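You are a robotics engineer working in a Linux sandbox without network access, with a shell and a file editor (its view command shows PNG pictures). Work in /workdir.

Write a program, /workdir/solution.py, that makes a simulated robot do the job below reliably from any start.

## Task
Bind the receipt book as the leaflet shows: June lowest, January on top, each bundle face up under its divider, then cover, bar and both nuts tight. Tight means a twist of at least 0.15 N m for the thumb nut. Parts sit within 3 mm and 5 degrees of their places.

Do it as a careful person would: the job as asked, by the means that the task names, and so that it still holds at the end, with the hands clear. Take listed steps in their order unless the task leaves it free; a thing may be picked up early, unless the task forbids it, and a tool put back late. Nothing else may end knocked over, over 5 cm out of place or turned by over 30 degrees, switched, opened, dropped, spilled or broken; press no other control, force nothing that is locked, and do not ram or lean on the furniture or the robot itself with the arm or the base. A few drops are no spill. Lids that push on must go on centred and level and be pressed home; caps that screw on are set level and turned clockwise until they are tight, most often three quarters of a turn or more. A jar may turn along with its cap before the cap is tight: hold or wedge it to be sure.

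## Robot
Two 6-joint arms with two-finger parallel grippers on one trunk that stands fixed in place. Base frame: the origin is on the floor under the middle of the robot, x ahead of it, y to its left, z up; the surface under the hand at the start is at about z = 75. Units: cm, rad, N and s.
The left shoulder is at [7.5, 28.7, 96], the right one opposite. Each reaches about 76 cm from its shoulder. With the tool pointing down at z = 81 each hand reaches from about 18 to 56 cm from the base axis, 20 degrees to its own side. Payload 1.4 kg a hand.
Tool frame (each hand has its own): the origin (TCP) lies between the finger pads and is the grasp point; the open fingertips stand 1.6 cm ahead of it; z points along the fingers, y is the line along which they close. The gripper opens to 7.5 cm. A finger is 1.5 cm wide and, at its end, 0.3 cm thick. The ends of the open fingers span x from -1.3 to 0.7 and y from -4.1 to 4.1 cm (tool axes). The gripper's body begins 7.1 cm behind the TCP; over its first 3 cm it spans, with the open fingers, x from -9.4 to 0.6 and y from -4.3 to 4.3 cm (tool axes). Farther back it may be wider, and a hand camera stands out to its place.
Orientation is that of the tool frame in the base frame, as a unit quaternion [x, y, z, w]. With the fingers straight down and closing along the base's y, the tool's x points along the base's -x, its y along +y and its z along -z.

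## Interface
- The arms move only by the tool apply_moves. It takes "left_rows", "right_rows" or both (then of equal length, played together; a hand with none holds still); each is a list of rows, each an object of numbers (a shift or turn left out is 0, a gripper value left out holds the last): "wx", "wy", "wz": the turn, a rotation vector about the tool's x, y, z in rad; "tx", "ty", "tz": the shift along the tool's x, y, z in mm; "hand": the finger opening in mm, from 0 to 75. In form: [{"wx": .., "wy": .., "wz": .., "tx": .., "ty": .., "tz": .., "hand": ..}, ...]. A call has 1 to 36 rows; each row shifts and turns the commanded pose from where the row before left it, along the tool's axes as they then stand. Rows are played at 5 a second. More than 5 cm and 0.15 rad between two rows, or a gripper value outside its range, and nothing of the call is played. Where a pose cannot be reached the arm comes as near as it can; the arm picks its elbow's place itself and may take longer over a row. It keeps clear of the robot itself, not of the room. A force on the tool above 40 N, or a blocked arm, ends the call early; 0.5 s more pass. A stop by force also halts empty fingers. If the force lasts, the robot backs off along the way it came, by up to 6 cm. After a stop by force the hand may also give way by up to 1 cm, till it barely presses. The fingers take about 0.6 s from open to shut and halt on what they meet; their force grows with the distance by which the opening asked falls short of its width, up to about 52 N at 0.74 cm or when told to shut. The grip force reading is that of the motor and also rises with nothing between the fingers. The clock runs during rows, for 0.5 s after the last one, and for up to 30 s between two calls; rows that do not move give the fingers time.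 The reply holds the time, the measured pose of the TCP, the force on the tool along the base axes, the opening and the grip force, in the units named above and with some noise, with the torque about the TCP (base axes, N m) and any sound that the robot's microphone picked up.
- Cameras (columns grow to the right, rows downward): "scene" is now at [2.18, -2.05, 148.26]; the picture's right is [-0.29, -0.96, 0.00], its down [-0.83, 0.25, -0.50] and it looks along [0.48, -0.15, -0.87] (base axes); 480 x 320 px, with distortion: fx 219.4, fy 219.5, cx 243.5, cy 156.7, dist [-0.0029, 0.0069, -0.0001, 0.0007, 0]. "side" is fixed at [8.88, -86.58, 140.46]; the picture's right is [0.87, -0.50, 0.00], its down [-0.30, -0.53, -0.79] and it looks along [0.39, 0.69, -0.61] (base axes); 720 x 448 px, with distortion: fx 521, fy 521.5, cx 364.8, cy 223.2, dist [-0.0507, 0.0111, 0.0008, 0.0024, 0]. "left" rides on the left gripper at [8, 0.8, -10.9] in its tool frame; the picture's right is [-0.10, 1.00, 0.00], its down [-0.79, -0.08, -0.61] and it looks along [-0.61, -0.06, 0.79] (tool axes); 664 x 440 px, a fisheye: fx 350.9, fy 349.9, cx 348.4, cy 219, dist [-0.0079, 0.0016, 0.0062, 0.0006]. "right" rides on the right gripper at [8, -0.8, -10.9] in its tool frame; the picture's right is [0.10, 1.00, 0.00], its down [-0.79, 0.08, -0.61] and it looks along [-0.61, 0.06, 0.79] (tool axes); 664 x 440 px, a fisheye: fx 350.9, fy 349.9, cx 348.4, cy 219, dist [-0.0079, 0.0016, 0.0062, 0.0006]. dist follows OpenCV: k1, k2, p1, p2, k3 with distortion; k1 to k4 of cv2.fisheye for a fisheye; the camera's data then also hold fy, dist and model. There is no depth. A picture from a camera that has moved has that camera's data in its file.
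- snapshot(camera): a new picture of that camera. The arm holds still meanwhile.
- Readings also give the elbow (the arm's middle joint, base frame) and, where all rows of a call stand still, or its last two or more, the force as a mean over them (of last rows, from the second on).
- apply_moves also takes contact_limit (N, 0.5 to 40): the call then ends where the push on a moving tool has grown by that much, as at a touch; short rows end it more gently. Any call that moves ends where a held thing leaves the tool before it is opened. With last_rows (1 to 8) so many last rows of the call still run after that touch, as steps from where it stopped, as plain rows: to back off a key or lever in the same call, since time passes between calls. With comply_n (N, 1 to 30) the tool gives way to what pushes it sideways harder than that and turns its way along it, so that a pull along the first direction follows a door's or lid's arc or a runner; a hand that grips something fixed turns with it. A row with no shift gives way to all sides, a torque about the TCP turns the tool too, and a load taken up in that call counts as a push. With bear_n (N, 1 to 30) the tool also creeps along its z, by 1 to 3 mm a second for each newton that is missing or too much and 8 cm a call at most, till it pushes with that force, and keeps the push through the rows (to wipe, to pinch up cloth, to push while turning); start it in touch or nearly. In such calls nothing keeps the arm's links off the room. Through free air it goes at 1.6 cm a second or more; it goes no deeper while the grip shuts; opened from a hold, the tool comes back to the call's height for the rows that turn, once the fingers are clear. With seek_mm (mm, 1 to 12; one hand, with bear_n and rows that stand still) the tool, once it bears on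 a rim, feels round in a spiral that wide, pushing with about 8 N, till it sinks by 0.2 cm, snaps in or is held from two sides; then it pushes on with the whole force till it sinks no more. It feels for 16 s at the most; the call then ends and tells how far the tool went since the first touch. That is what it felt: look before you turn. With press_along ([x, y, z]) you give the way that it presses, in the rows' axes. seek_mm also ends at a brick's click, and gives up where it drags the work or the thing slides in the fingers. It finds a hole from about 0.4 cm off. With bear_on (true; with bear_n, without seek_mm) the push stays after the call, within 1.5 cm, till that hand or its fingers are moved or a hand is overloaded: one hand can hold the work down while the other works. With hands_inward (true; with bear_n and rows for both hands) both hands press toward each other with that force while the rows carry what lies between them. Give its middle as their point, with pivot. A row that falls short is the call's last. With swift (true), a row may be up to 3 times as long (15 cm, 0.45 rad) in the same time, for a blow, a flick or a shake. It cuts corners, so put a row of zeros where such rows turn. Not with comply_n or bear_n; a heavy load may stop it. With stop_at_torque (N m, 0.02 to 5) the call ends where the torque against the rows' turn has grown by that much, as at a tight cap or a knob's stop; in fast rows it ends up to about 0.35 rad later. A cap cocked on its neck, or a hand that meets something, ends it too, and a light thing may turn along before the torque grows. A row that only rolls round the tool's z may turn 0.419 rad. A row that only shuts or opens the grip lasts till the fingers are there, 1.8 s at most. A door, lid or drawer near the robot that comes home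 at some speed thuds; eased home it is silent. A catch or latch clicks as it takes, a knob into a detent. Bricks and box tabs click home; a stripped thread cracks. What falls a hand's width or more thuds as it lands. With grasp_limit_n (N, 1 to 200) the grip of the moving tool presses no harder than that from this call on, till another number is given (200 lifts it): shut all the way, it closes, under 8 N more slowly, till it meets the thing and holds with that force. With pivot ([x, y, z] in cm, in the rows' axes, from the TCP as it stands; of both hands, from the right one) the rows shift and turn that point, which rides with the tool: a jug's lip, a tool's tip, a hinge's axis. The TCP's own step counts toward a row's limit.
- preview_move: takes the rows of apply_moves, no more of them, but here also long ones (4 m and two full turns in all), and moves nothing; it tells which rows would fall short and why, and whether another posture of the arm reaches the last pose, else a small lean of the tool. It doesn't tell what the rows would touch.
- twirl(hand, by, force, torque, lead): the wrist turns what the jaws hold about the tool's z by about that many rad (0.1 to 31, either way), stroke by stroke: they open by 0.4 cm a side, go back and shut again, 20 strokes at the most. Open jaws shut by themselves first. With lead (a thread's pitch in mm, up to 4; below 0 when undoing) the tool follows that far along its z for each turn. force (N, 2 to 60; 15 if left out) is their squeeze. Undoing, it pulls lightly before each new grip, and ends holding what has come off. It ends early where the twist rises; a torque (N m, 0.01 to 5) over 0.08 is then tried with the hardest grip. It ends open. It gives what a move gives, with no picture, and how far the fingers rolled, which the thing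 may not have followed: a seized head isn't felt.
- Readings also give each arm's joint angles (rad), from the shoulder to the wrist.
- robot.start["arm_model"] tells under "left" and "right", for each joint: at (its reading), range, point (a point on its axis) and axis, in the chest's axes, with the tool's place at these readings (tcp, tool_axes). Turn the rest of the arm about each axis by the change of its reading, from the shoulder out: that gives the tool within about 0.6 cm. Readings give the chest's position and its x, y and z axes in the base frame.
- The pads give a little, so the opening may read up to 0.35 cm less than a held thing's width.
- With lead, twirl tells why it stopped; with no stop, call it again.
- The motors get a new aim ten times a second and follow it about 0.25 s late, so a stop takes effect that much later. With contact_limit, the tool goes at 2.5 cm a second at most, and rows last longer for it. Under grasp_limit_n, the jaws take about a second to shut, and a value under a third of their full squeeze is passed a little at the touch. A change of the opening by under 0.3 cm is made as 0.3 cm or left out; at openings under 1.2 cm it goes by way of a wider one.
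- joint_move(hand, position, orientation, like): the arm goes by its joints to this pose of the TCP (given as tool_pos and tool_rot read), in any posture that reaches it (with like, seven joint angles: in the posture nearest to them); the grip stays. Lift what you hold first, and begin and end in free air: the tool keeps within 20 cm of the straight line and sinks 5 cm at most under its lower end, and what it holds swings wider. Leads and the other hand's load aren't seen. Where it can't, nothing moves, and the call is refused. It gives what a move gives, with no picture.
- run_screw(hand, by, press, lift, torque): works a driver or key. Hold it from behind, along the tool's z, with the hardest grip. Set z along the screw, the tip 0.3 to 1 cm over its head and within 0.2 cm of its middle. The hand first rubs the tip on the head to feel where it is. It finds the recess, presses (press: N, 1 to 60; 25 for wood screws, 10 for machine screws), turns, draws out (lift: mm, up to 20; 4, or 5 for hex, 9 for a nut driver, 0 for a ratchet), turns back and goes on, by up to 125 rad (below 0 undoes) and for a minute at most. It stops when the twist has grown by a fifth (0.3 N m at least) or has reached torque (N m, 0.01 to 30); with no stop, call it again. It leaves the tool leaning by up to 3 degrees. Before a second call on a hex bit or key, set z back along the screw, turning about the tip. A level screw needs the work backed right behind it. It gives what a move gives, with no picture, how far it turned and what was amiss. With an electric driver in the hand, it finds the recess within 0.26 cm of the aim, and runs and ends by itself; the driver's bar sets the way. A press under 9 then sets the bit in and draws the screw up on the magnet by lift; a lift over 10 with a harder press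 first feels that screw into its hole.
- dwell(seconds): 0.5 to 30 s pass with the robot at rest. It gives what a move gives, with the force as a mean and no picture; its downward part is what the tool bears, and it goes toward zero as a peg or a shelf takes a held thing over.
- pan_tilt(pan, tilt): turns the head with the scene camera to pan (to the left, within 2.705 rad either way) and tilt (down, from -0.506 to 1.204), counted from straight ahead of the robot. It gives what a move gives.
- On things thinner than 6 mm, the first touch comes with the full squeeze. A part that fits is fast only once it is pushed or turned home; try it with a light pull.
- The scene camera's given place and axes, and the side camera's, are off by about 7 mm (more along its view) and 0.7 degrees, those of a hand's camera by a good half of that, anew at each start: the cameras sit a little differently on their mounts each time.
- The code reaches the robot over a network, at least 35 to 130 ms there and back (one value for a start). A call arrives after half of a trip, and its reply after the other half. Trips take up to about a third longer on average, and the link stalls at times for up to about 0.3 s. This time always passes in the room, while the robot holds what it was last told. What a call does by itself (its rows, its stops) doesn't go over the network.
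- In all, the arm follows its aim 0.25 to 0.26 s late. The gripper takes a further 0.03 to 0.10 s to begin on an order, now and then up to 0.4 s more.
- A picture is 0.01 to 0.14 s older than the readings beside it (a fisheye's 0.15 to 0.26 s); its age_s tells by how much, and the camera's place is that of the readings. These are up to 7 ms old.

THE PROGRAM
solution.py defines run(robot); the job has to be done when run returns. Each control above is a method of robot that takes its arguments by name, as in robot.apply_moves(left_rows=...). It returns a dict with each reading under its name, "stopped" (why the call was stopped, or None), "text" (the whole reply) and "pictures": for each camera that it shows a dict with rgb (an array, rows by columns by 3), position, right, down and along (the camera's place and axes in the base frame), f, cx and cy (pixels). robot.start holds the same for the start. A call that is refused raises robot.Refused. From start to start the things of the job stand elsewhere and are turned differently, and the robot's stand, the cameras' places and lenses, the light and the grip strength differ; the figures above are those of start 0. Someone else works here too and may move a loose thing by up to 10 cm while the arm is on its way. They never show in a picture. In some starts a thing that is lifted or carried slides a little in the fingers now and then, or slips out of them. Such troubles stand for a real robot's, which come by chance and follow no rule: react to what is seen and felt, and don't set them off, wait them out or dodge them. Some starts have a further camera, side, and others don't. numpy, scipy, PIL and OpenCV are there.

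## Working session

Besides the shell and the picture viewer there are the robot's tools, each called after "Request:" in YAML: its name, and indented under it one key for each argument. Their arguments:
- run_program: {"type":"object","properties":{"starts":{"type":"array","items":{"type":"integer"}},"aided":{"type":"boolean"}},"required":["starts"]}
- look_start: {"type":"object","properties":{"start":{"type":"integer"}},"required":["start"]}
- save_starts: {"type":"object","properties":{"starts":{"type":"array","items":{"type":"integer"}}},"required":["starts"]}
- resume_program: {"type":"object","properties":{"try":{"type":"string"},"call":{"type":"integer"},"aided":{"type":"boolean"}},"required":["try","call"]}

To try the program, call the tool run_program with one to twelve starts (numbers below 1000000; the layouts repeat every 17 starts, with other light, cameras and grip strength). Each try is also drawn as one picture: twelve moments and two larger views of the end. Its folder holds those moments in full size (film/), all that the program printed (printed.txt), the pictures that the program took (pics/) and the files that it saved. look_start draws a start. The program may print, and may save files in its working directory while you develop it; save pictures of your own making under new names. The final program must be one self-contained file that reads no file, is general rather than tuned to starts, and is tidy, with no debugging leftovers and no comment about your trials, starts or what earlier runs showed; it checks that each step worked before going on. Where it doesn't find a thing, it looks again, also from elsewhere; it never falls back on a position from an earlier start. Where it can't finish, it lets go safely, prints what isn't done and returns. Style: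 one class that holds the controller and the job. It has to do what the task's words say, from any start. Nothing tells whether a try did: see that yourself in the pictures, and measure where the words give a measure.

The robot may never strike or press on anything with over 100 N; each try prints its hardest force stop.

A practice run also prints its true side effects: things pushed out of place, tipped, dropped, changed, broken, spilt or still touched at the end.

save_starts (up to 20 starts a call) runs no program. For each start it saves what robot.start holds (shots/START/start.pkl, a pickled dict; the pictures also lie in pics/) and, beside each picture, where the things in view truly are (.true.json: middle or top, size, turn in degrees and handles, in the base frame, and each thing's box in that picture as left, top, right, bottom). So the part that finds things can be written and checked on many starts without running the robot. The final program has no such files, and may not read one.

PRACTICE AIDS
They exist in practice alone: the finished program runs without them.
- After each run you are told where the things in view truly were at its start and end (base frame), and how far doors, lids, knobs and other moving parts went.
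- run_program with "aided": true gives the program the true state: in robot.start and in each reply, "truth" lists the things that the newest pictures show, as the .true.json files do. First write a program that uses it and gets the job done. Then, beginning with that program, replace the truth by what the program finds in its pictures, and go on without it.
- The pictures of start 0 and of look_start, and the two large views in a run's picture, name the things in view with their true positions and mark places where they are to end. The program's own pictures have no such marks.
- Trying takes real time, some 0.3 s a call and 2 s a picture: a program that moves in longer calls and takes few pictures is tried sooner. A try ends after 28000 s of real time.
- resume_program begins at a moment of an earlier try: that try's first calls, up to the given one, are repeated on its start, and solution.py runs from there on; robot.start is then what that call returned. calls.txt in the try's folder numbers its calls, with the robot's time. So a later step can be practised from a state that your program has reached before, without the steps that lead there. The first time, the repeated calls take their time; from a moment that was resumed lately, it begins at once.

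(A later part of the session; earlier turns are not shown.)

```bash
cd /workdir && cat src/a_core.py
```

```text
"""Binds the receipt book: twelve sheets, cover and bar go onto the posts, then both nuts.

Poses are 4 x 4 matrices, lengths are in cm. A part's frame lies in the middle of its top face,
x along it, y toward its holes. The book's frame lies on the back board, under the stack's middle.
"""
from contextlib import suppress
from functools import lru_cache
from itertools import combinations, product
from types import SimpleNamespace as Record

import cv2
import numpy as np
from numpy.linalg import inv, norm
from scipy.optimize import linear_sum_assignment
from scipy.spatial import ConvexHull
from scipy.spatial.transform import Rotation

MONTHS = ["June", "May", "April", "March", "February", "January"]
FACES = [f"{month} {kind}" for month in MONTHS for kind in ("bundle", "divider")] + ["cover"]
NUTS = ["far nut", "near nut"]
ORDER = FACES + ["bar"] + NUTS
COLOURS = {
    "June bundle": (181, 176, 214), "June divider": (128, 85, 157),
    "May bundle": (179, 205, 230), "May divider": (75, 116, 193),
    "April bundle": (162, 188, 159), "April divider": (90, 168, 95),
    "March bundle": (231, 221, 163), "March divider": (246, 217, 69),
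    "February bundle": (213, 182, 141), "February divider": (240, 144, 72),
    "January bundle": (214, 188, 188), "January divider": (238, 123, 156),
    "cover": (126, 62, 66), "board": (126, 62, 66), "bar": (200, 195, 187),
}
# The months' block letters: width against height, and strokes through points of a 5 by 9 grid.
LETTERS = {
    "A": (0.57, "08 20 48,16 36"), "B": (0.55, "04 34 42 41 30 00 08 38 47 45 34"),
    "E": (0.47, "40 00 08 48,04 44"), "F": (0.46, "40 00 08,04 44"), "J": (0.53, "40 47 38 18 07 05"),
    "M": (0.86, "08 00 10 28 30 40 48"), "N": (0.57, "08 00 48 40"), "P": (0.54, "08 00 30 41 43 34 04"),
    "R": (0.55, "08 00 30 41 43 34 04,34 45 48"), "U": (0.55, "00 07 18 38 47 40"), "Y": (0.52, "00 25 40,25 28"),
}
LABELS = {"board": (-5.0, 5.0, -2.7, 0.3), "cover": (-3.5, 3.5, -2.85, 0.65)}
SIZE = {"sheet": (13.2, 5.8, 0.5), "bundle": (13.2, 5.8, 0.9), "divider": (13.2, 5.8, 0.2),
        "cover": (13.6, 6.0, 0.4), "bar": (12.0, 1.8, 0.4), "board": (15.0, 6.6, 0.7),
        "nut": (2.48, 2.48, 1.6), "barred": (13.6, 6.0, 0.4)}
DESK, BOOK, TRAY, RISER = 75.0, 75.75, 75.8, 76.7
POSTS = np.array([[-4.0, 1.8], [4.0, 1.8]])
POST_HEIGHT, POST_RADIUS, HOLE_RADIUS = 8.6, 0.24, 0.35
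FINGERTIP = 1.5
# The tool's height on its way over the trays, and over the posts.
LOW, CRUISE = 81.8, 87.3
GRIP_FORCE = {"bundle": 14, "divider": 7, "cover": 14, "bar": 20, "nut": 15}
LEANS = np.radians([12, 8, 16, 4, 20, 0, -5, 24, -10, 28, 32])
# Where round the measured place of the posts a part is tried, one after the other.
PECKS = [(0, 0), (0.15, 0), (-0.15, 0), (0, 0.15), (0, -0.15), (0.3, 0), (-0.3, 0)]
# How far a fitted pose may stray from the expected one (shifts, then turns).
LYING = (0.5, 0.5, 0.12, 0.008, 0.008, 0.05)
ROUGH = (0.7, 0.7, 0.4, 0.02, 0.02, 0.05)
HELD = (0.6, 0.25, 0.35, 0.05, 0.1, 0.04)
AT_HEIGHT = (0.5, 0.5, 0.01, 0.005, 0.005, 0.001)
LOOSE = (0.7, 0.7, 0.6, 0.15, 0.12, 0.08)
JOINTS = [0, 1, 3, 4, 5, 6]
UP = np.array([0.0, 0.0, 1.0])

# An arm's errors: joint offsets, sag of shoulder and elbow, its own mount, its camera's mount.
ERROR_MEAN = np.r_[np.zeros(6), 0.005, 0.005, np.zeros(12)]
ERROR_SPREAD = np.r_[[0.02] * 3, [0.06] * 3, 0.005, 0.005, [1.0] * 3, [0.015] * 3, [0.35] * 3, [0.006] * 3]
# How far each link trails its command, and the part of that which the readings miss (rad).
LAG = np.array([4.0, 2.5, 2.0, 2.0, 3.5, 4.0]) * 1e-3
PLAY = np.array([2.0, 0.0, 0.0, 0.0, 0.8, 0.8]) * 1e-3
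# The plate that carries the arms.
PLATE = np.array([(x, y, z) for x in (5.0, 15.5) for y in (-45.0, 45.0) for z in (80.0, 85.0)])


# ---------------------------------------------------------------- poses and kinematics

def pose_of(vector):
    """The pose with this shift and rotation vector; also for many at once."""
    vector = np.asarray(vector, float)
    pose = np.zeros(vector.shape[:-1] + (4, 4))
    turn = Rotation.from_rotvec(vector[..., 3:].reshape(-1, 3)).as_matrix()
    pose[..., :3, :3] = turn.reshape(vector.shape[:-1] + (3, 3))
    pose[..., :3, 3], pose[..., 3, 3] = vector[..., :3], 1
    return pose


def vector_of(pose):
    turn = Rotation.from_matrix(pose[..., :3, :3].reshape(-1, 3, 3)).as_rotvec()
    return np.concatenate([pose[..., :3, 3], turn.reshape(pose.shape[:-2] + (3,))], -1)


def at(x=0.0, y=0.0, z=0.0, yaw=0.0):
    c, s = np.cos(yaw), np.sin(yaw)
    return np.array([[c, -s, 0, x], [s, c, 0, y], [0, 0, 1, z], [0, 0, 0, 1.0]])


def tool_at(x=0.0, y=0.0, z=0.0, yaw=0.0, lean=0.0, roll=0.0):
    """A tool pose with the fingers down, their tips leaning forward by lean."""
    tilt = np.eye(4)
    tilt[:3, :3] = Rotation.from_euler("YX", [np.pi - lean, roll]).as_matrix()
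    return at(x, y, z, yaw) @ tilt


def carry(pose, points):
    return np.asarray(points) @ pose[:3, :3].T + pose[:3, 3]


def yaw_of(pose):
    return np.arctan2(-pose[0, 1], pose[1, 1])


def tilt_of(pose):
    return np.arccos(np.clip(pose[2, 2], -1, 1))


def lean_of(grip):
    return np.arctan2(-grip[2, 0], -grip[2, 2])


def apart(a, b):
    return norm(a[:2, 3] - b[:2, 3])


def level(pose, z=None):
    return at(pose[0, 3], pose[1, 3], pose[2, 3] if z is None else z, yaw_of(pose))


def between(a, b, share):
    pose = a @ pose_of(np.r_[0, 0, 0, share * vector_of(inv(a) @ b)[3:]])
    pose[:3, 3] = a[:3, 3] + share * (b[:3, 3] - a[:3, 3])
    return pose


def frame(axes, position):
    pose = np.eye(4)
    pose[:3, :3], pose[:3, 3] = Rotation.from_matrix(np.transpose(axes)).as_matrix(), position
    return pose


def make_arm(start, side):
    model, chest = start["arm_model"][side], frame(start["chest axes"], start["chest position"])
    points = carry(chest, np.array(model["point"])[JOINTS])
    axes = np.array(model["axis"])[JOINTS] @ chest[:3, :3].T
    screws = np.zeros((6, 4, 4))
    for screw, point, axis in zip(screws, points, axes / norm(axes, axis=1)[:, None]):
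        screw[:3, :3], screw[:3, 3] = np.cross(np.eye(3), axis), np.cross(point, axis)
    home, picture = chest @ frame(model["tool_axes"], model["tcp"]), start["pictures"][side]
    camera = frame([picture["right"], picture["down"], picture["along"]], picture["position"])
    angles = np.array(model["at"])[JOINTS]
    return Record(side=side, sign=1 if side == "left" else -1, screws=screws, home=home, zero=angles,
                  limits=np.array(model["range"])[JOINTS], base=at(*points[0]), mount=inv(home) @ camera,
                  errors=ERROR_MEAN.copy(), angles=angles, aim=angles, command=home,
                  lag=np.zeros(6), gap=7.5, holds=None, grip=None)


def read_pose(arm, angles):
    """The tool's pose as the robot reckons it from its joints."""
    turn = (angles - arm.zero)[..., None, None]
    steps = np.eye(4) + np.sin(turn) * arm.screws + (1 - np.cos(turn)) * (arm.screws @ arm.screws)
    pose = arm.home
    for joint in range(5, -1, -1):
        pose = steps[..., joint, :, :] @ pose
    return pose


def true_pose(arm, angles, errors=None):
    """The tool's pose with the arm's errors taken into account."""
    errors = arm.errors if errors is None else errors
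    forearm = angles[..., 1] + angles[..., 2]
    elbow_load = 5.1 * np.sin(forearm - 0.24) + 1.6 * np.sin(forearm + angles[..., 3])
    actual = angles + errors[..., :6]
    actual[..., 1] += errors[..., 6] * (elbow_load + 8.5 * np.sin(angles[..., 1]))
    actual[..., 2] += errors[..., 7] * elbow_load
    return arm.base @ pose_of(errors[..., 8:14]) @ inv(arm.base) @ read_pose(arm, actual)


def camera_mount(arm, errors=None):
    return arm.mount @ pose_of((arm.errors if errors is None else errors)[..., 14:])


def bearing(arm, pose):
    return np.arctan2(*(pose - arm.base)[1::-1, 3])


def solve_angles(arm, goal, angles=None, forward=true_pose, margin=0.05):
    """Joint angles within the limits that come nearest to the goal, and by how much they miss."""
    if angles is None:
        angles = np.array([bearing(arm, goal), 0.6, 1.6, 0.8, 1.57, -yaw_of(at(yaw=-bearing(arm, goal)) @ goal)])
    low, high = arm.limits[:, 0] + margin * np.array([1, 1, 10, 1, 1, 1]), arm.limits[:, 1] - margin
    scale = np.array([1, 1, 1, 20, 20, 20])
    for _ in range(25):
        misses = vector_of(inv(goal) @ forward(arm, angles + 1e-4 * np.eye(7, 6, -1))) * scale
        slope = (misses[1:] - misses[0]) / 1e-4
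        step = -np.linalg.solve(slope @ slope.T + 0.1 * np.eye(6), slope @ misses[0])
        angles = np.clip(angles + step * 0.3 / max(0.3, abs(step).max()), low, high)
        if norm(misses[0]) < 0.02:
            break
    return angles, norm(misses[0])


def reaches(arm, *goals):
    """Whether the arm gets to all these poses with its camera clear of the robot's plate and its own foot."""
    for goal in goals:
        angles, miss = solve_angles(arm, goal, margin=0.06)
        for camera, room in ((read_pose(arm, angles) @ arm.mount, 0.0), (goal @ arm.mount, 0.7)):
            over_plate = camera[0, 3] + room < 19.3 and camera[2, 3] + room < 86.9
            if miss > 0.02 or over_plate or apart(camera, arm.base) + room < 10:
                return False
    return True


def within_reach(arm, goal):
    """The goal, drawn toward the middle of the arm's workspace as far as that is needed."""
    middle = tool_at(34, 24 * arm.sign, goal[2, 3], lean=0.4)
    poses = (between(goal, middle, share) for share in np.linspace(0, 1, 21))
    return next((pose for pose in poses if reaches(arm, pose)), middle)


def turning_range(arm, nut, grip):
    """The widest stretch of turns about a nut's axis over which the arm keeps this grip with reach to spare."""
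    stretches = [[]]
    for turn in 0.15 * np.arange(-10, 11):
        if reaches(arm, nut @ at(1.0, yaw=turn) @ grip):
            stretches[-1].append(turn)
        else:
            stretches.append([])
    widest = max(stretches, key=len) or [0.0]
    return widest[0], widest[-1]


def rows_between(a, b, limits=(4.8, 0.145)):
    whole = vector_of(inv(a) @ b)
    count = int(max(norm(whole[:3]) / limits[0], norm(whole[3:]) / limits[1])) + 1
    poses = [between(a, b, k / count) for k in range(count + 1)]
    steps = [vector_of(inv(p) @ q) * [10, 10, 10, 1, 1, 1] for p, q in zip(poses, poses[1:])]
    return [dict(zip(("tx", "ty", "tz", "wx", "wy", "wz"), step.tolist())) for step in steps]


# ---------------------------------------------------------------- what things look like

def line(a, b, spacing=0.4):
    """Points along an edge, each followed by the edge's direction."""
    a, b = np.array(a, float), np.array(b, float)
    count = max(2, int(norm(b - a) / spacing))
    shares = (np.arange(count)[:, None] + 0.5) / count
    return np.c_[a + shares * (b - a), np.tile((b - a) / norm(b - a), (count, 1))]


def arc(x, y, z, radius, start=0.0, sweep=2 * np.pi, count=12):
    turn = start + sweep * (np.arange(count) + 0.5) / count
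    c, s = np.cos(turn), np.sin(turn)
    return np.c_[x + radius * c, y + radius * s, z + 0 * c, np.sign(sweep) * np.c_[-s, c, 0 * c]]


def rectangle(x0, x1, y0, y1, z=0.0):
    ends = [(x0, y0, z), (x1, y0, z), (x1, y1, z), (x0, y1, z)]
    return [line(ends[i - 1], ends[i]) for i in range(4)]


def corners(kind):
    length, width, height = SIZE[kind]
    middle = -0.6 if kind == "board" else 0.0
    return np.array([(middle + x * length / 2, y * width / 2, z)
                     for z in (0, -height) for x, y in ((-1, -1), (1, -1), (1, 1), (-1, 1))])


def edges(kind, eye):
    """The edges of a thing that show from the eye, in named groups, in the thing's frame."""
    if kind == "fingers":
        inner = [(0.59, 0, 1.5), (-0.46, 0, 1.5), (-1.7, 0, 0.16), (-2.63, 0, -1.3), (-4.07, 0, -3.6)]
        outer = [(0.59, 0, 1.5), (0.59, 0.26, 1.5), (0.7, 0.67, -1.33), (0.76, 1.56, -3.6)]
        paths = [(np.array(path) + [0, 3.75, 0]) * [1, side, 1] for path in (inner, outer) for side in (1, -1)]
        return [("side", np.vstack([line(a, b, 0.2) for a, b in zip(path, path[1:])])) for path in paths]
    if kind in ("nut", "upturned nut"):
        radius, front, head = SIZE["nut"][0] / 2, np.arctan2(eye[1], eye[0]), 0 if kind == "nut" else -0.4
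        groups = [("side", arc(0, 0, head, radius, front + (k + 0.5) * np.pi / 2, np.pi / 2, 8)) for k in range(4)]
        groups += [("collar", arc(0, 0, 0, 0.7))] if head else []
        return groups + [("hole", arc(0, 0, 0, 0.295, 0, -2 * np.pi)),
                         ("foot", arc(0, 0, head - 1.22, radius - 0.02, front - 1.1, 2.2, 8))]
    if kind == "posts":
        groups = []
        for x, y in POSTS:
            tip = np.array([x, y, POST_HEIGHT - POST_RADIUS])
            sight = (eye - tip) / norm(eye - tip)
            right = np.cross(UP, sight) / norm(sight[:2])
            plane = np.array([right, np.cross(sight, right), sight])
            cap = arc(0, 0, 0, POST_RADIUS, 0, np.pi, 8)
            a, b = tip + POST_RADIUS * right, tip - POST_RADIUS * right
            groups.append(("tip", np.vstack([np.c_[tip + cap[:, :3] @ plane, cap[:, 3:] @ plane],
                                             line(a - 1.2 * UP, a, 0.2), line(b, b - 1.2 * UP, 0.2)])))
            groups.append(("shank", np.vstack([line(a - 8 * UP, a - 1.4 * UP), line(b - 1.4 * UP, b - 8 * UP)])))
        return groups
    if kind == "barred":
        cover, bar = edges("cover", UP), edges("bar", UP)[:4]
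        return cover[:3] + cover[-1:] + [(name, side + [0, POSTS[0, 1], SIZE["bar"][2], 0, 0, 0]) for name, side in bar]
    box = corners(kind)
    (x0, y0, bottom), (x1, y1, _) = box.min(0), box.max(0)
    groups = [("side", side) for side in rectangle(x0, x1, y0, y1)]
    if kind != "sheet":
        groups += [("foot", foot[::2]) for foot in rectangle(x0, x1, y0, y1, bottom)
                   if np.cross(foot[0, 3:], UP) @ (eye - foot[0, :3]) * -bottom > 0.006 * eye @ eye]
    if kind != "board":
        groups += [("hole", arc(x, 0 if kind == "bar" else y, 0, HOLE_RADIUS, 0, -2 * np.pi)) for x, y in POSTS]
    if kind in LABELS:
        groups.append(("label", np.vstack(rectangle(*LABELS[kind]))))
    return groups


@lru_cache(None)
def print_on(name):
    """Spots on a part's face, and how bright its print makes them."""
    if name in LABELS:
        x, y = np.mgrid[-6.3:6.4:0.3, -2.6:2.7:0.3].reshape(2, -1)
        x0, x1, y0, y1 = LABELS[name]
        return np.c_[x, y, 0 * x], 1.0 * ((x0 < x) & (x < x1) & (y0 < y) & (y < y1))
    month, kind = name.split()
    letters, ink = [LETTERS[letter] for letter in month[:3].upper()], np.zeros((140, 240), np.float32)
    total = sum(width for width, _ in letters)
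    left = 1.2 - total / 2
    for width, strokes in letters:
        for stroke in strokes.split(","):
            path = np.array([[int(digit) for digit in point] for point in stroke.split()])
            path = path * [(width - 0.26) / 4, 0.105] + [left + 0.13, 0.28]
            cv2.polylines(ink, [np.int32(100 * path)], False, 1.0, 19)
        left += width
    middle, height = (5.25, 1.56) if kind == "bundle" else (0.0, min(1.9, 3.5 / total))
    down, right = np.mgrid[3:140:7, 1:240:7].reshape(2, -1)
    spots = np.c_[middle + height * (70 - down) / 100, -0.8 + height * (120 - right) / 100, 0 * down]
    white = kind == "divider" and month not in ("February", "March")
    return spots, cv2.GaussianBlur(ink, (0, 0), 5)[down, right] * (1 if white else -1)


def gripper_hulls(gap):
    """The fingers and the gripper's body as convex bodies in the tool's frame."""
    finger = np.array([(0.6, 0, 1.5), (-0.5, 0, 1.5), (0.6, 0.3, 1.5), (-1.7, 0, 0.2),
                       (-2.7, 0, -1.3), (0.7, 0, -1.3), (0.7, 0.7, -1.3)])
    root = np.r_[finger[4:], [(-6.5, 0, -7), (0.7, 0, -7), (0.7, 2.6, -5.1), (0.7, 2.6, -7)]]
    body = np.array([(x, y, z) for x, z in ((0.7, -6.2), (-7.6, -6.2), (-9.4, -7.1), (-9.4, -16), (0.7, -16))
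                     for y in (-5.0, 5.0)])
    return [(hull + [0, gap / 2, 0]) * [1, side, 1] for hull in (finger, root) for side in (1, -1)] + [body]


# ---------------------------------------------------------------- pictures

def make_view(picture):
    rgb = np.ascontiguousarray(picture["rgb"])
    return Record(rgb=rgb, clear=np.ones(rgb.shape[:2], np.uint8), fisheye=picture.get("model") == "fisheye",
                  focal=np.array([picture["f"], picture.get("fy", picture["f"])]),
                  centre=np.array([picture["cx"], picture["cy"]]), dist=picture.get("dist", np.zeros(5)),
                  pose=frame([picture["right"], picture["down"], picture["along"]], picture["position"]))


def project(view, points):
    """The pixels of points given in the camera's frame."""
    flat, depth, k = points[..., :2], points[..., 2], view.dist
    radius = norm(flat, axis=-1) + 1e-9
    if view.fisheye:
        angle = np.arctan2(radius, depth)
        bent = angle * np.polyval([k[3], k[2], k[1], k[0], 1], angle ** 2)
    else:
        slope = radius / np.maximum(depth, radius / 3)
        bent = slope * np.polyval([k[1], k[0], 1], slope ** 2)
    return flat * (bent / radius)[..., None] * view.focal + view.centre


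def sample(image, pixels, method=cv2.INTER_LINEAR):
    grid = np.asarray(pixels, np.float32)
    values = cv2.remap(image, grid.reshape(len(grid), -1, 2), None, method)
    return values.reshape(grid.shape[:-1] + image.shape[2:])


def without(view, hulls):
    """The view with all that lies behind these convex bodies (in the base frame) masked out."""
    rows, columns = view.clear.shape
    flat = (np.dstack(np.meshgrid(np.arange(0.5, columns, 2), np.arange(0.5, rows, 2))) - view.centre) / view.focal
    radius = norm(flat, axis=2) + 1e-9
    rays = np.dstack([flat, radius / np.tan(radius) if view.fisheye else np.ones_like(radius)])
    hidden = np.zeros(radius.shape, bool)
    for hull in hulls:
        walls = ConvexHull(np.r_[[[0, 0, 0]], carry(inv(view.pose), hull)]).equations
        walls = walls[abs(walls[:, 3]) < 1e-6, :3]
        if len(walls):
            hidden |= (rays @ walls.T < 0).all(2)
    hidden = cv2.resize(hidden.astype(np.uint8), view.clear.shape[::-1], interpolation=cv2.INTER_NEAREST)
    clear = view.clear * (1 - cv2.dilate(hidden, np.ones((7, 7))))
    cv2.rectangle(clear, (0, 0), clear.shape[::-1], 0, 8)
    return Record(**{**vars(view), "clear": clear})


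def values_at(view, pose, spots):
    pixels = project(view, carry(inv(view.pose) @ pose, spots))
    return sample(view.rgb, pixels).astype(float), sample(view.clear, pixels) > 0


def likeness(view, pose, name):
    """How well a face shows this part's print (up to 1; 0 if hidden), less a little for a wrong colour."""
    spots, bright = print_on(name)
    values, seen = values_at(view, pose, spots)
    grey, bright = values[seen].mean(1), bright[seen]
    printed = np.cov(grey, bright)[0, 1] / (bright.std() * np.hypot(grey.std(), 2) + 1e-6) if seen.mean() > 0.6 else 0.0
    margin = [(x, y, 0) for x in (-6, -5, -3, -2, -1, 0, 1, 2, 3, 5, 6) for y in (1.4, 1.9, 2.4)]
    values, seen = values_at(view, pose, margin)
    if not seen.any():
        return printed
    colour, known = chroma(np.median(values[seen], 0)), chroma(COLOURS[name])
    paleness = np.clip(colour @ known / (known @ known), 0.4, 1.5)
    return printed - 2.0 * norm(colour - paleness * known)


def chroma(rgb):
    logs = np.log(np.asarray(rgb) + 10.0)
    return logs - logs.mean(-1, keepdims=True)


def detect(view, kind, around, span, turns, count):
    """The poses in the plane of around, within span of it, where the thing's outline fits best."""
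    fine, half = (6.0 if kind in ("nut", "bar") else 4.0), SIZE[kind][0] / 2 + 1.8
    steps = np.arange(-int((span + half) * fine), int((span + half) * fine) + 1) / fine
    relative = inv(view.pose) @ around
    pixels = project(view, carry(relative, np.dstack(np.meshgrid(steps, steps, [0.0]))))
    flat = cv2.GaussianBlur(sample(cv2.GaussianBlur(view.rgb, (0, 0), 1.0), pixels).astype(np.float32), (0, 0), 0.6)
    clear = cv2.erode(sample(view.clear, pixels), np.ones((3, 3))).astype(np.float32)
    slope = (cv2.Sobel(flat, -1, 1, 0) + 1j * cv2.Sobel(flat, -1, 0, 1)) / 8
    energy = (abs(slope) ** 2).sum(2)
    field = (slope ** 2).sum(2) * clear / (energy + 20 + 0.3 * cv2.GaussianBlur(energy, (0, 0), 2))
    best, best_turn, rim = np.zeros(clear.shape), np.zeros(clear.shape), int(half * fine)
    for turn in turns:
        kernel = np.zeros((2 * rim + 1, 2 * rim + 1), complex)
        for name, group in edges(kind, UP):
            if name != "foot":
                cells = np.round(carry(at(yaw=turn), group[:, :3]) * fine).astype(int) + rim
                normal = (group[:, 4] - 1j * group[:, 3]) * np.exp(1j * turn)
                np.add.at(kernel, (cells[:, 1], cells[:, 0]), normal ** 2 / len(group) ** 0.7)
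        kernel /= abs(kernel).sum()
        score = (cv2.filter2D(field.real.copy(), -1, kernel.real) + cv2.filter2D(field.imag.copy(), -1, kernel.imag))
        score /= np.maximum(cv2.filter2D(clear, -1, abs(kernel)), 0.7)
        best_turn[score > best], best = turn, np.maximum(best, score)
    peaks = (best == cv2.dilate(best, np.ones((7, 7)))) & (best > 0.2)
    peaks &= np.maximum.outer(abs(steps), abs(steps)) <= span
    found = sorted(np.argwhere(peaks), key=lambda cell: -best[tuple(cell)])[:count]
    return [Record(pose=around @ at(steps[column], steps[row], 0, best_turn[row, column]), score=best[row, column])
            for row, column in found]


def fit(view, shape, pose, spread, radii=(6, 3, 2), prior=None):
    """Draws a pose onto the edges in the picture, held to the prior by spread (in its own axes).

    The result tells which share of each group of edges was seen and matched, and holds the
    picture's evidence alone as a linear term for the calibration.
    """
    image = cv2.GaussianBlur(view.rgb.astype(np.float32), (0, 0), 0.7)
    prior = inv(view.pose) @ (pose if prior is None else prior)
    relative, bloom = inv(view.pose) @ pose, 0.0
    groups = edges(shape, inv(relative)[:3, 3]) if isinstance(shape, str) else shape
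    model = np.vstack([group for _, group in groups])
    member = np.concatenate([[k] * len(group) for k, (_, group) in enumerate(groups)])
    points, stiffness = model[:, :3], 1 / np.r_[spread, 0.3]
    nudges = pose_of(1e-4 * np.eye(7, 6, -1))
    for radius in radii:
        pixels = project(view, carry(relative, points))
        along = project(view, carry(relative, points + 0.01 * model[:, 3:])) - pixels
        along /= norm(along, axis=1)[:, None] + 1e-12
        normal, offsets = along[:, ::-1] * [-1, 1], np.arange(-radius - 1, radius + 1.1, 0.5)
        rays = pixels[:, None] + offsets[:, None] * normal[:, None]
        seen = sample(view.clear, pixels) > 0
        profile = sum(sample(image, rays + k * along[:, None], cv2.INTER_CUBIC) for k in (-1, 0, 1)) / 3
        contrast = norm(profile[:, 2:] - profile[:, :-2], axis=2)
        before, here, after = contrast[:, :-2], contrast[:, 1:-1], contrast[:, 2:]
        peak = (here >= before) & (here > after) & (here > 4) & (sample(view.clear, rays[:, 2:-2]) > 0)
        places = offsets[2:-2] + 0.25 * (before - after) / np.minimum(before - 2 * here + after, -1e-6) * peak
        merit = peak * seen[:, None] * here / (here + 8) * np.sqrt(here / (here.max(1, keepdims=True) + 1e-6))
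        for width in radius * np.array([0.8, 0.5, 0.35, 0.3]):
            moved = relative @ nudges
            shifts = ((project(view, points @ moved[:, :3, :3].swapaxes(1, 2) + moved[:, None, :3, 3]) - pixels)
                      * normal).sum(2)
            gaps = shifts[0, :, None] + bloom - places
            weights = merit / (1 + (gaps / width) ** 2) ** 2
            chosen = np.arange(len(points)), weights.argmax(1)
            rows = np.c_[(shifts[1:] - shifts[0]).T / 1e-4, np.ones(len(points)), gaps[chosen]]
            rows *= (np.sqrt(weights[chosen]) / max(0.8, width))[:, None]
            drift = np.r_[vector_of(inv(prior) @ relative), bloom]
            system = np.r_[rows, np.c_[np.diag(stiffness), stiffness * drift]]
            step = -np.linalg.lstsq(system[:, :7], system[:, 7], rcond=None)[0]
            relative, bloom = relative @ pose_of(step[:6]), bloom + step[6]
    sideways = norm(sample(image, rays[:, 2:-2][chosen] + along) - sample(image, rays[:, 2:-2][chosen] - along), axis=1)
    matched = seen & (merit[chosen] > 0.2) & (abs(gaps[chosen]) < 0.9) & (sideways < 1.2 * here[chosen])
    shares = [(name, seen[member == k].mean(), matched[member == k].mean()) for k, (name, _) in enumerate(groups)]
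    counted = np.array([share[1:] for share in shares if share[0] not in ("foot", "shank")])
    system[:, 7] += system[:, :7] @ step
    evidence = np.linalg.qr(np.r_[system[:-7], system[-1:]][:, [6, 0, 1, 2, 3, 4, 5, 7]], mode="r")[1:7, 1:]
    return Record(pose=view.pose @ relative, relative=relative, evidence=evidence, shares=shares, shape=shape,
                  seen=counted[:, 0].mean(), quality=counted[:, 1].sum() / max(counted[:, 0].sum(), 1.0),
                  worst=min([hit / shown for shown, hit in counted if shown > 0.4], default=0.0),
                  strain=norm(stiffness[:6] * drift[:6]), bloom=bloom, pixels=pixels, matched=matched, vis=seen,
                  doubt=np.sqrt(np.diag(inv(system[:, :7].T @ system[:, :7])))[:6])


def grip_for(kind, lean, shift=0.0, yaw=0.0):
    """The tool's pose, in the thing's frame, that takes it by its edges."""
    depth = {"bundle": 0.8, "nut": 1.1}.get(kind, SIZE[kind][2] + 0.4)
    return at(yaw=yaw) @ tool_at(shift, 0, -depth, lean=lean) @ at(z=-FINGERTIP)


def opening_for(kind):
    return min(7.5, SIZE[kind][1] + 1.8)


def facing(arm, kind, pose):
    """The pose; that of a nut, which may be held from any side, is turned to suit the arm."""
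    return at(*pose[:3, 3], bearing(arm, pose)) if kind == "nut" else pose


def on_posts(thing, underside):
    """A thing's pose in the book's frame with its holes round the posts."""
    x, y = {"bar": POSTS.mean(0), "near nut": POSTS[0], "far nut": POSTS[1]}.get(thing.name, (0, 0))
    return at(x, y, underside + SIZE[thing.kind][2])


def clear_of_posts(tool):
    """Whether the gripper's body stays above the posts' tips; the tool is given in the book's frame."""
    tips = carry(inv(tool), np.c_[POSTS, [POST_HEIGHT] * 2])
    return ((tips[:, 0] > 1.4) | (tips[:, 2] > -5.9)).all()


def clear_of_book(tool, room=0.7):
    """Whether the open hand and its camera stay off the book; the tool is given in the book's frame."""
    hulls = gripper_hulls(7.5) + [np.array(list(product((5, 11), (-3, 3), (-8.5, -13))))]
    points = carry(tool, [(a + b) / 2 for hull in hulls for a, b in product(hull, hull)])
    return (abs(points - [-0.6, 0, 0]) > np.add([7.5, 3.3, POST_HEIGHT + 0.5], room)).any(1).all()


def in_the_way(spot, kind, thing):
    """Whether the thing lies where a part of this kind would come to lie on the spot."""
    if thing.pose is None:
        return False
    outline = carry(inv(spot) @ thing.pose, corners(thing.kind))[:, :2]
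    room = np.array(SIZE[kind][:2]) / 2 + 1.2
    return ((outline.min(0) < room) & (outline.max(0) > -room)).all()
```

```bash
cd /workdir && cat src/b_map.py src/c_job.py
```

```text
# ---------------------------------------------------------------- calibration and naming

def rest_height(kind):
    return {"board": DESK, "nut": TRAY}.get(kind, RISER) + SIZE[kind][2]


def calibrate(arms, sightings):
    """Adjusts the arms' errors and the sighted things' poses till the pictures agree."""
    things = list({id(s.thing): s.thing for s in sightings if s.thing}.values())
    columns = {id(arm): 20 * k + np.arange(20) for k, arm in enumerate(arms)}
    columns.update({id(thing): 40 + 6 * k + np.arange(6) for k, thing in enumerate(things)})
    state = np.concatenate([arm.errors for arm in arms] + [vector_of(thing.pose) for thing in things])
    mean = np.concatenate([ERROR_MEAN] * 2 + [vector_of(level(t.pose, rest_height(t.kind))) for t in things])
    spread = np.concatenate([ERROR_SPREAD] * 2
                            + [(50, 50, 0.4 if t.kind == "sheet" else 0.05, 0.003, 0.003, 1) for t in things])
    nudges = 1e-5 * np.eye(27, 26, -1)
    for tolerance in (1e4, 300, 50, 15, 10):
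        normal, pull = np.diag(spread ** -2.0), (state - mean) / spread ** 2
        for s in sightings:
            arm, used = s.view.arm, columns[id(s.view.arm)]
            errors = state[used] + nudges[:, :20]
            relative = inv(camera_mount(arm, errors))
            if s.thing:
                used = np.r_[used, columns[id(s.thing)]]
                place = pose_of(state[used[20:]] + nudges[:, 20:])
                relative = relative @ inv(true_pose(arm, s.view.angles, errors)) @ place
            root, rest = s.fit.evidence[:, :6], s.fit.evidence[:, 6]
            noise = root * ([0.08] * 3 + [0.004] * 3)
            whiten = inv(np.linalg.cholesky(np.eye(6) + noise @ noise.T))
            misses = (vector_of(inv(s.fit.relative) @ relative) @ root.T + rest) @ whiten.T
            slope = (misses[1:len(used) + 1] - misses[0]) / 1e-5
            weight = 1 / (1 + misses[0] @ misses[0] / tolerance)
            normal[np.ix_(used, used)] += weight * slope @ slope.T
            pull[used] += weight * slope @ misses[0]
        state = state - np.linalg.solve(normal, pull)
    for arm in arms:
        arm.errors = state[columns[id(arm)]]
    for thing in things:
        thing.pose = pose_of(state[columns[id(thing)]])


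def looked_at(view, z):
    """The middle of what the view shows at this height."""
    sight = view.pose[:3, :3] @ [0, -0.15 * view.fisheye, 1]
    return at(*(view.pose[:3, 3] + sight * (z - view.pose[2, 3]) / min(sight[2], -0.3)))


def upright(view):
    """The pose of a camera whose tilt is still unknown: the one from which the sheets look right."""
    trials = []
    for roll in 0.06 * np.arange(-2, 3):
        for pitch in 0.04 * np.arange(-5, 6):
            trial = Record(**{**vars(view), "pose": pose_of([0, 0, 0, roll, pitch, 0]) @ view.pose})
            trial.pose[:3, 3] = view.pose[:3, 3]
            found = detect(trial, "sheet", looked_at(trial, rest_height("sheet")), 20, 0.07 * np.arange(-3, 4), 4)
            trials.append((sum(f.score for f in found), trial.pose))
    return max(trials, key=lambda trial: trial[0])[1]


def best_fit(view, kind, poses, spread, searches=((6, 3, 2),), least=0.66):
    shapes = [kind] + ["upturned nut"] * (kind == "nut")
    fits = [fit(view, shape, pose, spread, radii) for shape, pose, radii in product(shapes, poses, searches)]
    fits = [f for f in fits if f.seen > 0.45 and f.quality > least and f.strain < 5]
    return max(fits, key=lambda f: f.quality - 0.01 * f.strain, default=None)


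def locate(view, kind, pose, span, spread, least=0.66):
    """The thing's pose in the picture, if it lies about where it is expected."""
    turns = [0.0] if kind == "nut" else 0.05 * np.arange(-3, 4)
    poses = [found.pose for found in detect(view, kind, pose, span, turns, 3)]
    return best_fit(view, kind, poses + [pose], spread, ((6, 3, 2), (12, 6, 3, 2)), least)


def slid_to(view, pose, z):
    """The pose, moved along the line of sight to the given height."""
    sight = (pose - view.pose)[:3, 3]
    return at(*sight * (z - pose[2, 3]) / sight[2]) @ pose


def make_thing(name, pose=None):
    return Record(name=name, kind=name.split()[-1], pose=pose, origin=pose, lost=pose is None, misses=0)


class Binder:
    """The controller and the job."""

    def __init__(self, robot):
        self.robot = robot
        self.arms = [make_arm(robot.start, side) for side in ("left", "right")]
        self.things = {}
        self.stack = []
        self.done = []
        self.free_spots = []
        self.book_seen_by = None

    # ------------------------------------------------------------ moving

    def rows_to(self, arm, goals, pace, spin=0.11):
        """Rows that ease the tool through these true poses, leading each joint by its lag."""
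        poses = [true_pose(arm, arm.aim), *goals]
        legs = np.array([vector_of(inv(a) @ b) for a, b in zip(poses, goals)])
        ends = np.r_[0, np.cumsum(np.maximum(norm(legs[:, :3], axis=1) / pace, norm(legs[:, 3:], axis=1) / spin) + 1e-6)]
        times = np.linspace(0, 1, int(ends[-1] + 2.7))[1:]
        rows = []
        for place in np.interp(ends[-1] * (times - 0.05 * np.sin(2 * np.pi * times)), ends, np.arange(len(poses))):
            leg = min(int(place), len(goals) - 1)
            angles = solve_angles(arm, between(poses[leg], poses[leg + 1], place - leg), arm.aim, margin=0.04)[0]
            arm.lag, arm.aim = np.clip(arm.lag + 8 * (angles - arm.aim), -LAG, LAG), angles
            before, arm.command = arm.command, read_pose(arm, arm.aim + arm.lag)
            rows += rows_between(before, arm.command)
        return rows

    def play(self, arm, rows, free=True, **options):
        """Plays the rows and returns why they were stopped, if so. In free air the arm's droop is learnt."""
        for first in range(0, len(rows), 36):
            reply = self.robot.apply_moves(**{arm.side + "_rows": rows[first:first + 36]}, **options)
            upset = reply["stopped"] or any("reach" in key or "short" in key for key in reply)
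            if upset:
                break
        angles = np.array(reply[arm.side + "_joint angles"])[JOINTS]
        pose = read_pose(arm, angles)
        pose[:3, 3] = reply[arm.side + "_tool_pos"]
        angles = solve_angles(arm, pose, angles, read_pose, -0.01)[0]
        arm.angles, arm.gap = angles - PLAY * arm.lag / LAG, reply[arm.side + "_finger_gap"]
        arm.force, arm.torque = np.array(reply[arm.side + "_force"]), np.array(reply[arm.side + "_ft_torque"])
        if upset:
            arm.command, arm.aim = pose, angles - arm.lag
        elif free:
            arm.aim = arm.aim + 0.6 * (arm.angles - arm.aim)
            arm.command = read_pose(arm, arm.aim + arm.lag)
        return reply["stopped"]

    def move(self, arm, *goals, pace=3.0, free=True):
        stopped = self.play(arm, self.rows_to(arm, goals, pace), free)
        if stopped:
            raise RuntimeError(f"the {arm.side} hand was stopped: {stopped}")
        if arm.holds and arm.gap < SIZE[arm.holds.kind][1] - 0.9:
            raise RuntimeError(f"the {arm.holds.name} slipped out of the fingers")

    def sink(self, arm, goal, drop, within):
        """Comes down to the goal through free air in short steps, each corrected by the readings."""
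        for _ in range(3):
            for height in np.linspace(drop, 0, 4):
                self.move(arm, at(z=height) @ goal, pace=0.6)
            miss = inv(level(goal)) @ level(self.tool(arm))
            if norm(miss[:2, 3]) < within and abs(yaw_of(miss)) < within / 4:
                break

    def travel(self, arm, goal):
        """Goes up, across and down to the goal: over the posts, but low over the trays with a load."""
        start, ways = self.tool(arm), []
        steps = int(apart(start, goal) / 2)
        stations = [between(start, goal, k / max(steps, 1)) for k in range(steps + 1)]
        for leg in zip(stations, stations[1:]):
            places = [inv(self.things["board"].pose) @ at(z=LOW - way[2, 3]) @ way for way in leg if self.things]
            low = places and all(clear_of_book(p, 2.0) and (abs(p[:2, 3]) > [18, 10.5]).any() for p in places)
            for way in leg:
                height = max(LOW if low else CRUISE, 0 if arm.holds else way[2, 3])
                ways.append(at(max(0, 26 - way[0, 3]), 0, height - way[2, 3]) @ way)
        self.move(arm, *ways, goal)

    def park(self, arm):
        rest = tool_at(26, 34 * arm.sign, 93)
        if apart(self.tool(arm), rest) > 4 or self.tool(arm)[2, 3] < 90:
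            self.travel(arm, rest)

    def make_room(self, arm):
        self.park(self.other(arm))

    def other(self, arm):
        return self.arms[arm is self.arms[0]]

    def tool(self, arm):
        return true_pose(arm, arm.angles)

    def shut(self, arm, force):
        self.play(arm, [{"hand": 0.0}, {}], False, grasp_limit_n=force)

    def open(self, arm, gap=7.5):
        arm.holds = None
        for _ in range(3):
            if abs(arm.gap - gap) > 0.31:
                self.play(arm, [{"hand": 10 * gap}], False)

    # ------------------------------------------------------------ looking

    def look(self, arm):
        self.play(arm, [{}], False)
        view = make_view(self.robot.snapshot(camera=arm.side)["pictures"][arm.side])
        tool = self.tool(arm)
        view.arm, view.angles, view.pose = arm, arm.angles, tool @ camera_mount(arm)
        return without(view, [carry(tool, hull) for hull in gripper_hulls(arm.gap)] + [PLATE])

    def discover(self, view, marks, first):
        """Sightings of the board and of any sheets in the view; new ones join the marks."""
        if first:
            view.pose = upright(view)
        fits = [(kind, best_fit(view, kind, [found.pose], (1.0, 1.0, 1.0, 0.04, 0.04, 0.06)))
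                for kind, count in (("board", 3), ("sheet", 16))
                for found in detect(view, kind, looked_at(view, rest_height(kind)), 26, 0.06 * np.arange(-4, 5), count)]
        sightings = []
        for kind, found in sorted((pair for pair in fits if pair[1]), key=lambda pair: -pair[1].quality):
            if (found.seen < 0.65 or found.quality < 0.75 or found.worst < 0.45
                    or any(apart(s.fit.pose, found.pose) < 5 for s in sightings)):
                continue
            looks = np.array([likeness(view, found.pose, name) for name in (["board"] if kind == "board" else FACES)])
            if looks.max() < (max(0.45, likeness(view, found.pose, "cover")) if kind == "board" else 0.1):
                continue
            known = [m for m in marks if m.kind == kind
                     and apart(m.pose, found.pose) < (7 if np.mean(m.looks, 0).argmax() == looks.argmax() else 3)]
            if not known:
                known = [Record(kind=kind, pose=found.pose, looks=[])]
                marks += known
            known[0].looks.append(looks)
            sightings.append(Record(view=view, thing=known[0], fit=found))
        return sightings

    def survey_poses(self, arm, marks):
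        """Views from high up, then from all sides of what has been found so far."""
        for y, z, yaw, lean, roll in ((20, 99, 0, 0.05, 0), (10, 96, -0.4, 0.15, -0.1), (24, 96, 0.35, 0.1, 0.1)):
            yield tool_at(28, y * arm.sign, z, yaw * arm.sign, lean, roll * arm.sign)
        for x, y, z, yaw, lean, roll in ((-9, 2, 91, 0, 0.1, 0), (-12, 26, 89, 0, -0.1, 0), (-2, 30, 88, 0.4, 0.25, 0.15),
                                         (4, 16, 87, 0, 0.0, -0.15), (-14, 18, 88, -0.6, 0.35, 0),
                                         (-7, 2, 89, 0.3, 0.25, 0.2)):
            boards = [m for m in marks if m.kind == "board"]
            middle = max(boards, key=lambda m: len(m.looks)).pose[:2, 3] if boards else (42, 0)
            ahead = max(0, 27 - middle[0] - x)
            yield within_reach(arm, tool_at(middle[0] + x + ahead, middle[1] + y * arm.sign, z,
                                            yaw * arm.sign, lean - ahead / 20, roll * arm.sign))

    def survey(self):
        """Finds the things and, from the same pictures, the errors of both arms and their cameras."""
        marks, views, sightings, fingers = [], [], [], []
        for arm in self.arms[::-1]:
            self.make_room(arm)
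            self.open(arm)
            for pose in self.survey_poses(arm, marks):
                self.move(arm, pose)
                views.append(self.look(arm))
                sightings += self.discover(views[-1], marks, sum(s.view.arm is arm for s in sightings) < 3)
                calibrate(self.arms, sightings)
            mean = np.mean([view.rgb for view in views if view.arm is arm], 0).astype(np.uint8)
            view = Record(**{**vars(views[-1]), "rgb": mean, "pose": arm.mount, "clear": np.ones_like(views[-1].clear)})
            fingers.append(Record(view=view, thing=None, fit=fit(view, "fingers", np.eye(4), [0.4] * 3 + [0.01] * 3,
                                                                 (24, 12, 6, 3, 2))))
        self.name_marks(marks)
        for _ in range(2):
            calibrate(self.arms, sightings + fingers)
            sightings = []
            for view in views:
                view.pose = true_pose(view.arm, view.angles) @ camera_mount(view.arm)
                near = [t for t in self.things.values() if apart(t.pose, looked_at(view, TRAY)) < 22]
                sightings += [Record(view=view, thing=t, fit=locate(view, t.kind, t.pose, 2.0, ROUGH)) for t in near]
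            sightings = [s for s in sightings if s.fit]
        calibrate(self.arms, sightings + fingers)
        self.views = views

    def name_marks(self, marks):
        merged = []
        for mark in sorted(marks, key=lambda m: -len(m.looks)):
            same = [m for m in merged if apart(m.pose, mark.pose) < 4]
            if same:
                same[0].looks += mark.looks
            else:
                merged.append(mark)
        sheets = [m for m in merged if m.kind == "sheet"]
        boards = [m for m in merged if m.kind == "board"]
        if not boards or not sheets:
            raise RuntimeError("the back board and the sheets were not found")
        looks = np.array([np.average(m.looks, 0, np.max(m.looks, 1) ** 6) for m in sheets])
        pairs = [(FACES[n], sheets[k]) for k, n in zip(*linear_sum_assignment(-looks)) if looks[k, n] > 0.3]
        self.looks = looks
        for name, mark in [("board", boards[0])] + pairs:
            self.things[name] = make_thing(name, level(mark.pose, rest_height(name.split()[-1])))
```

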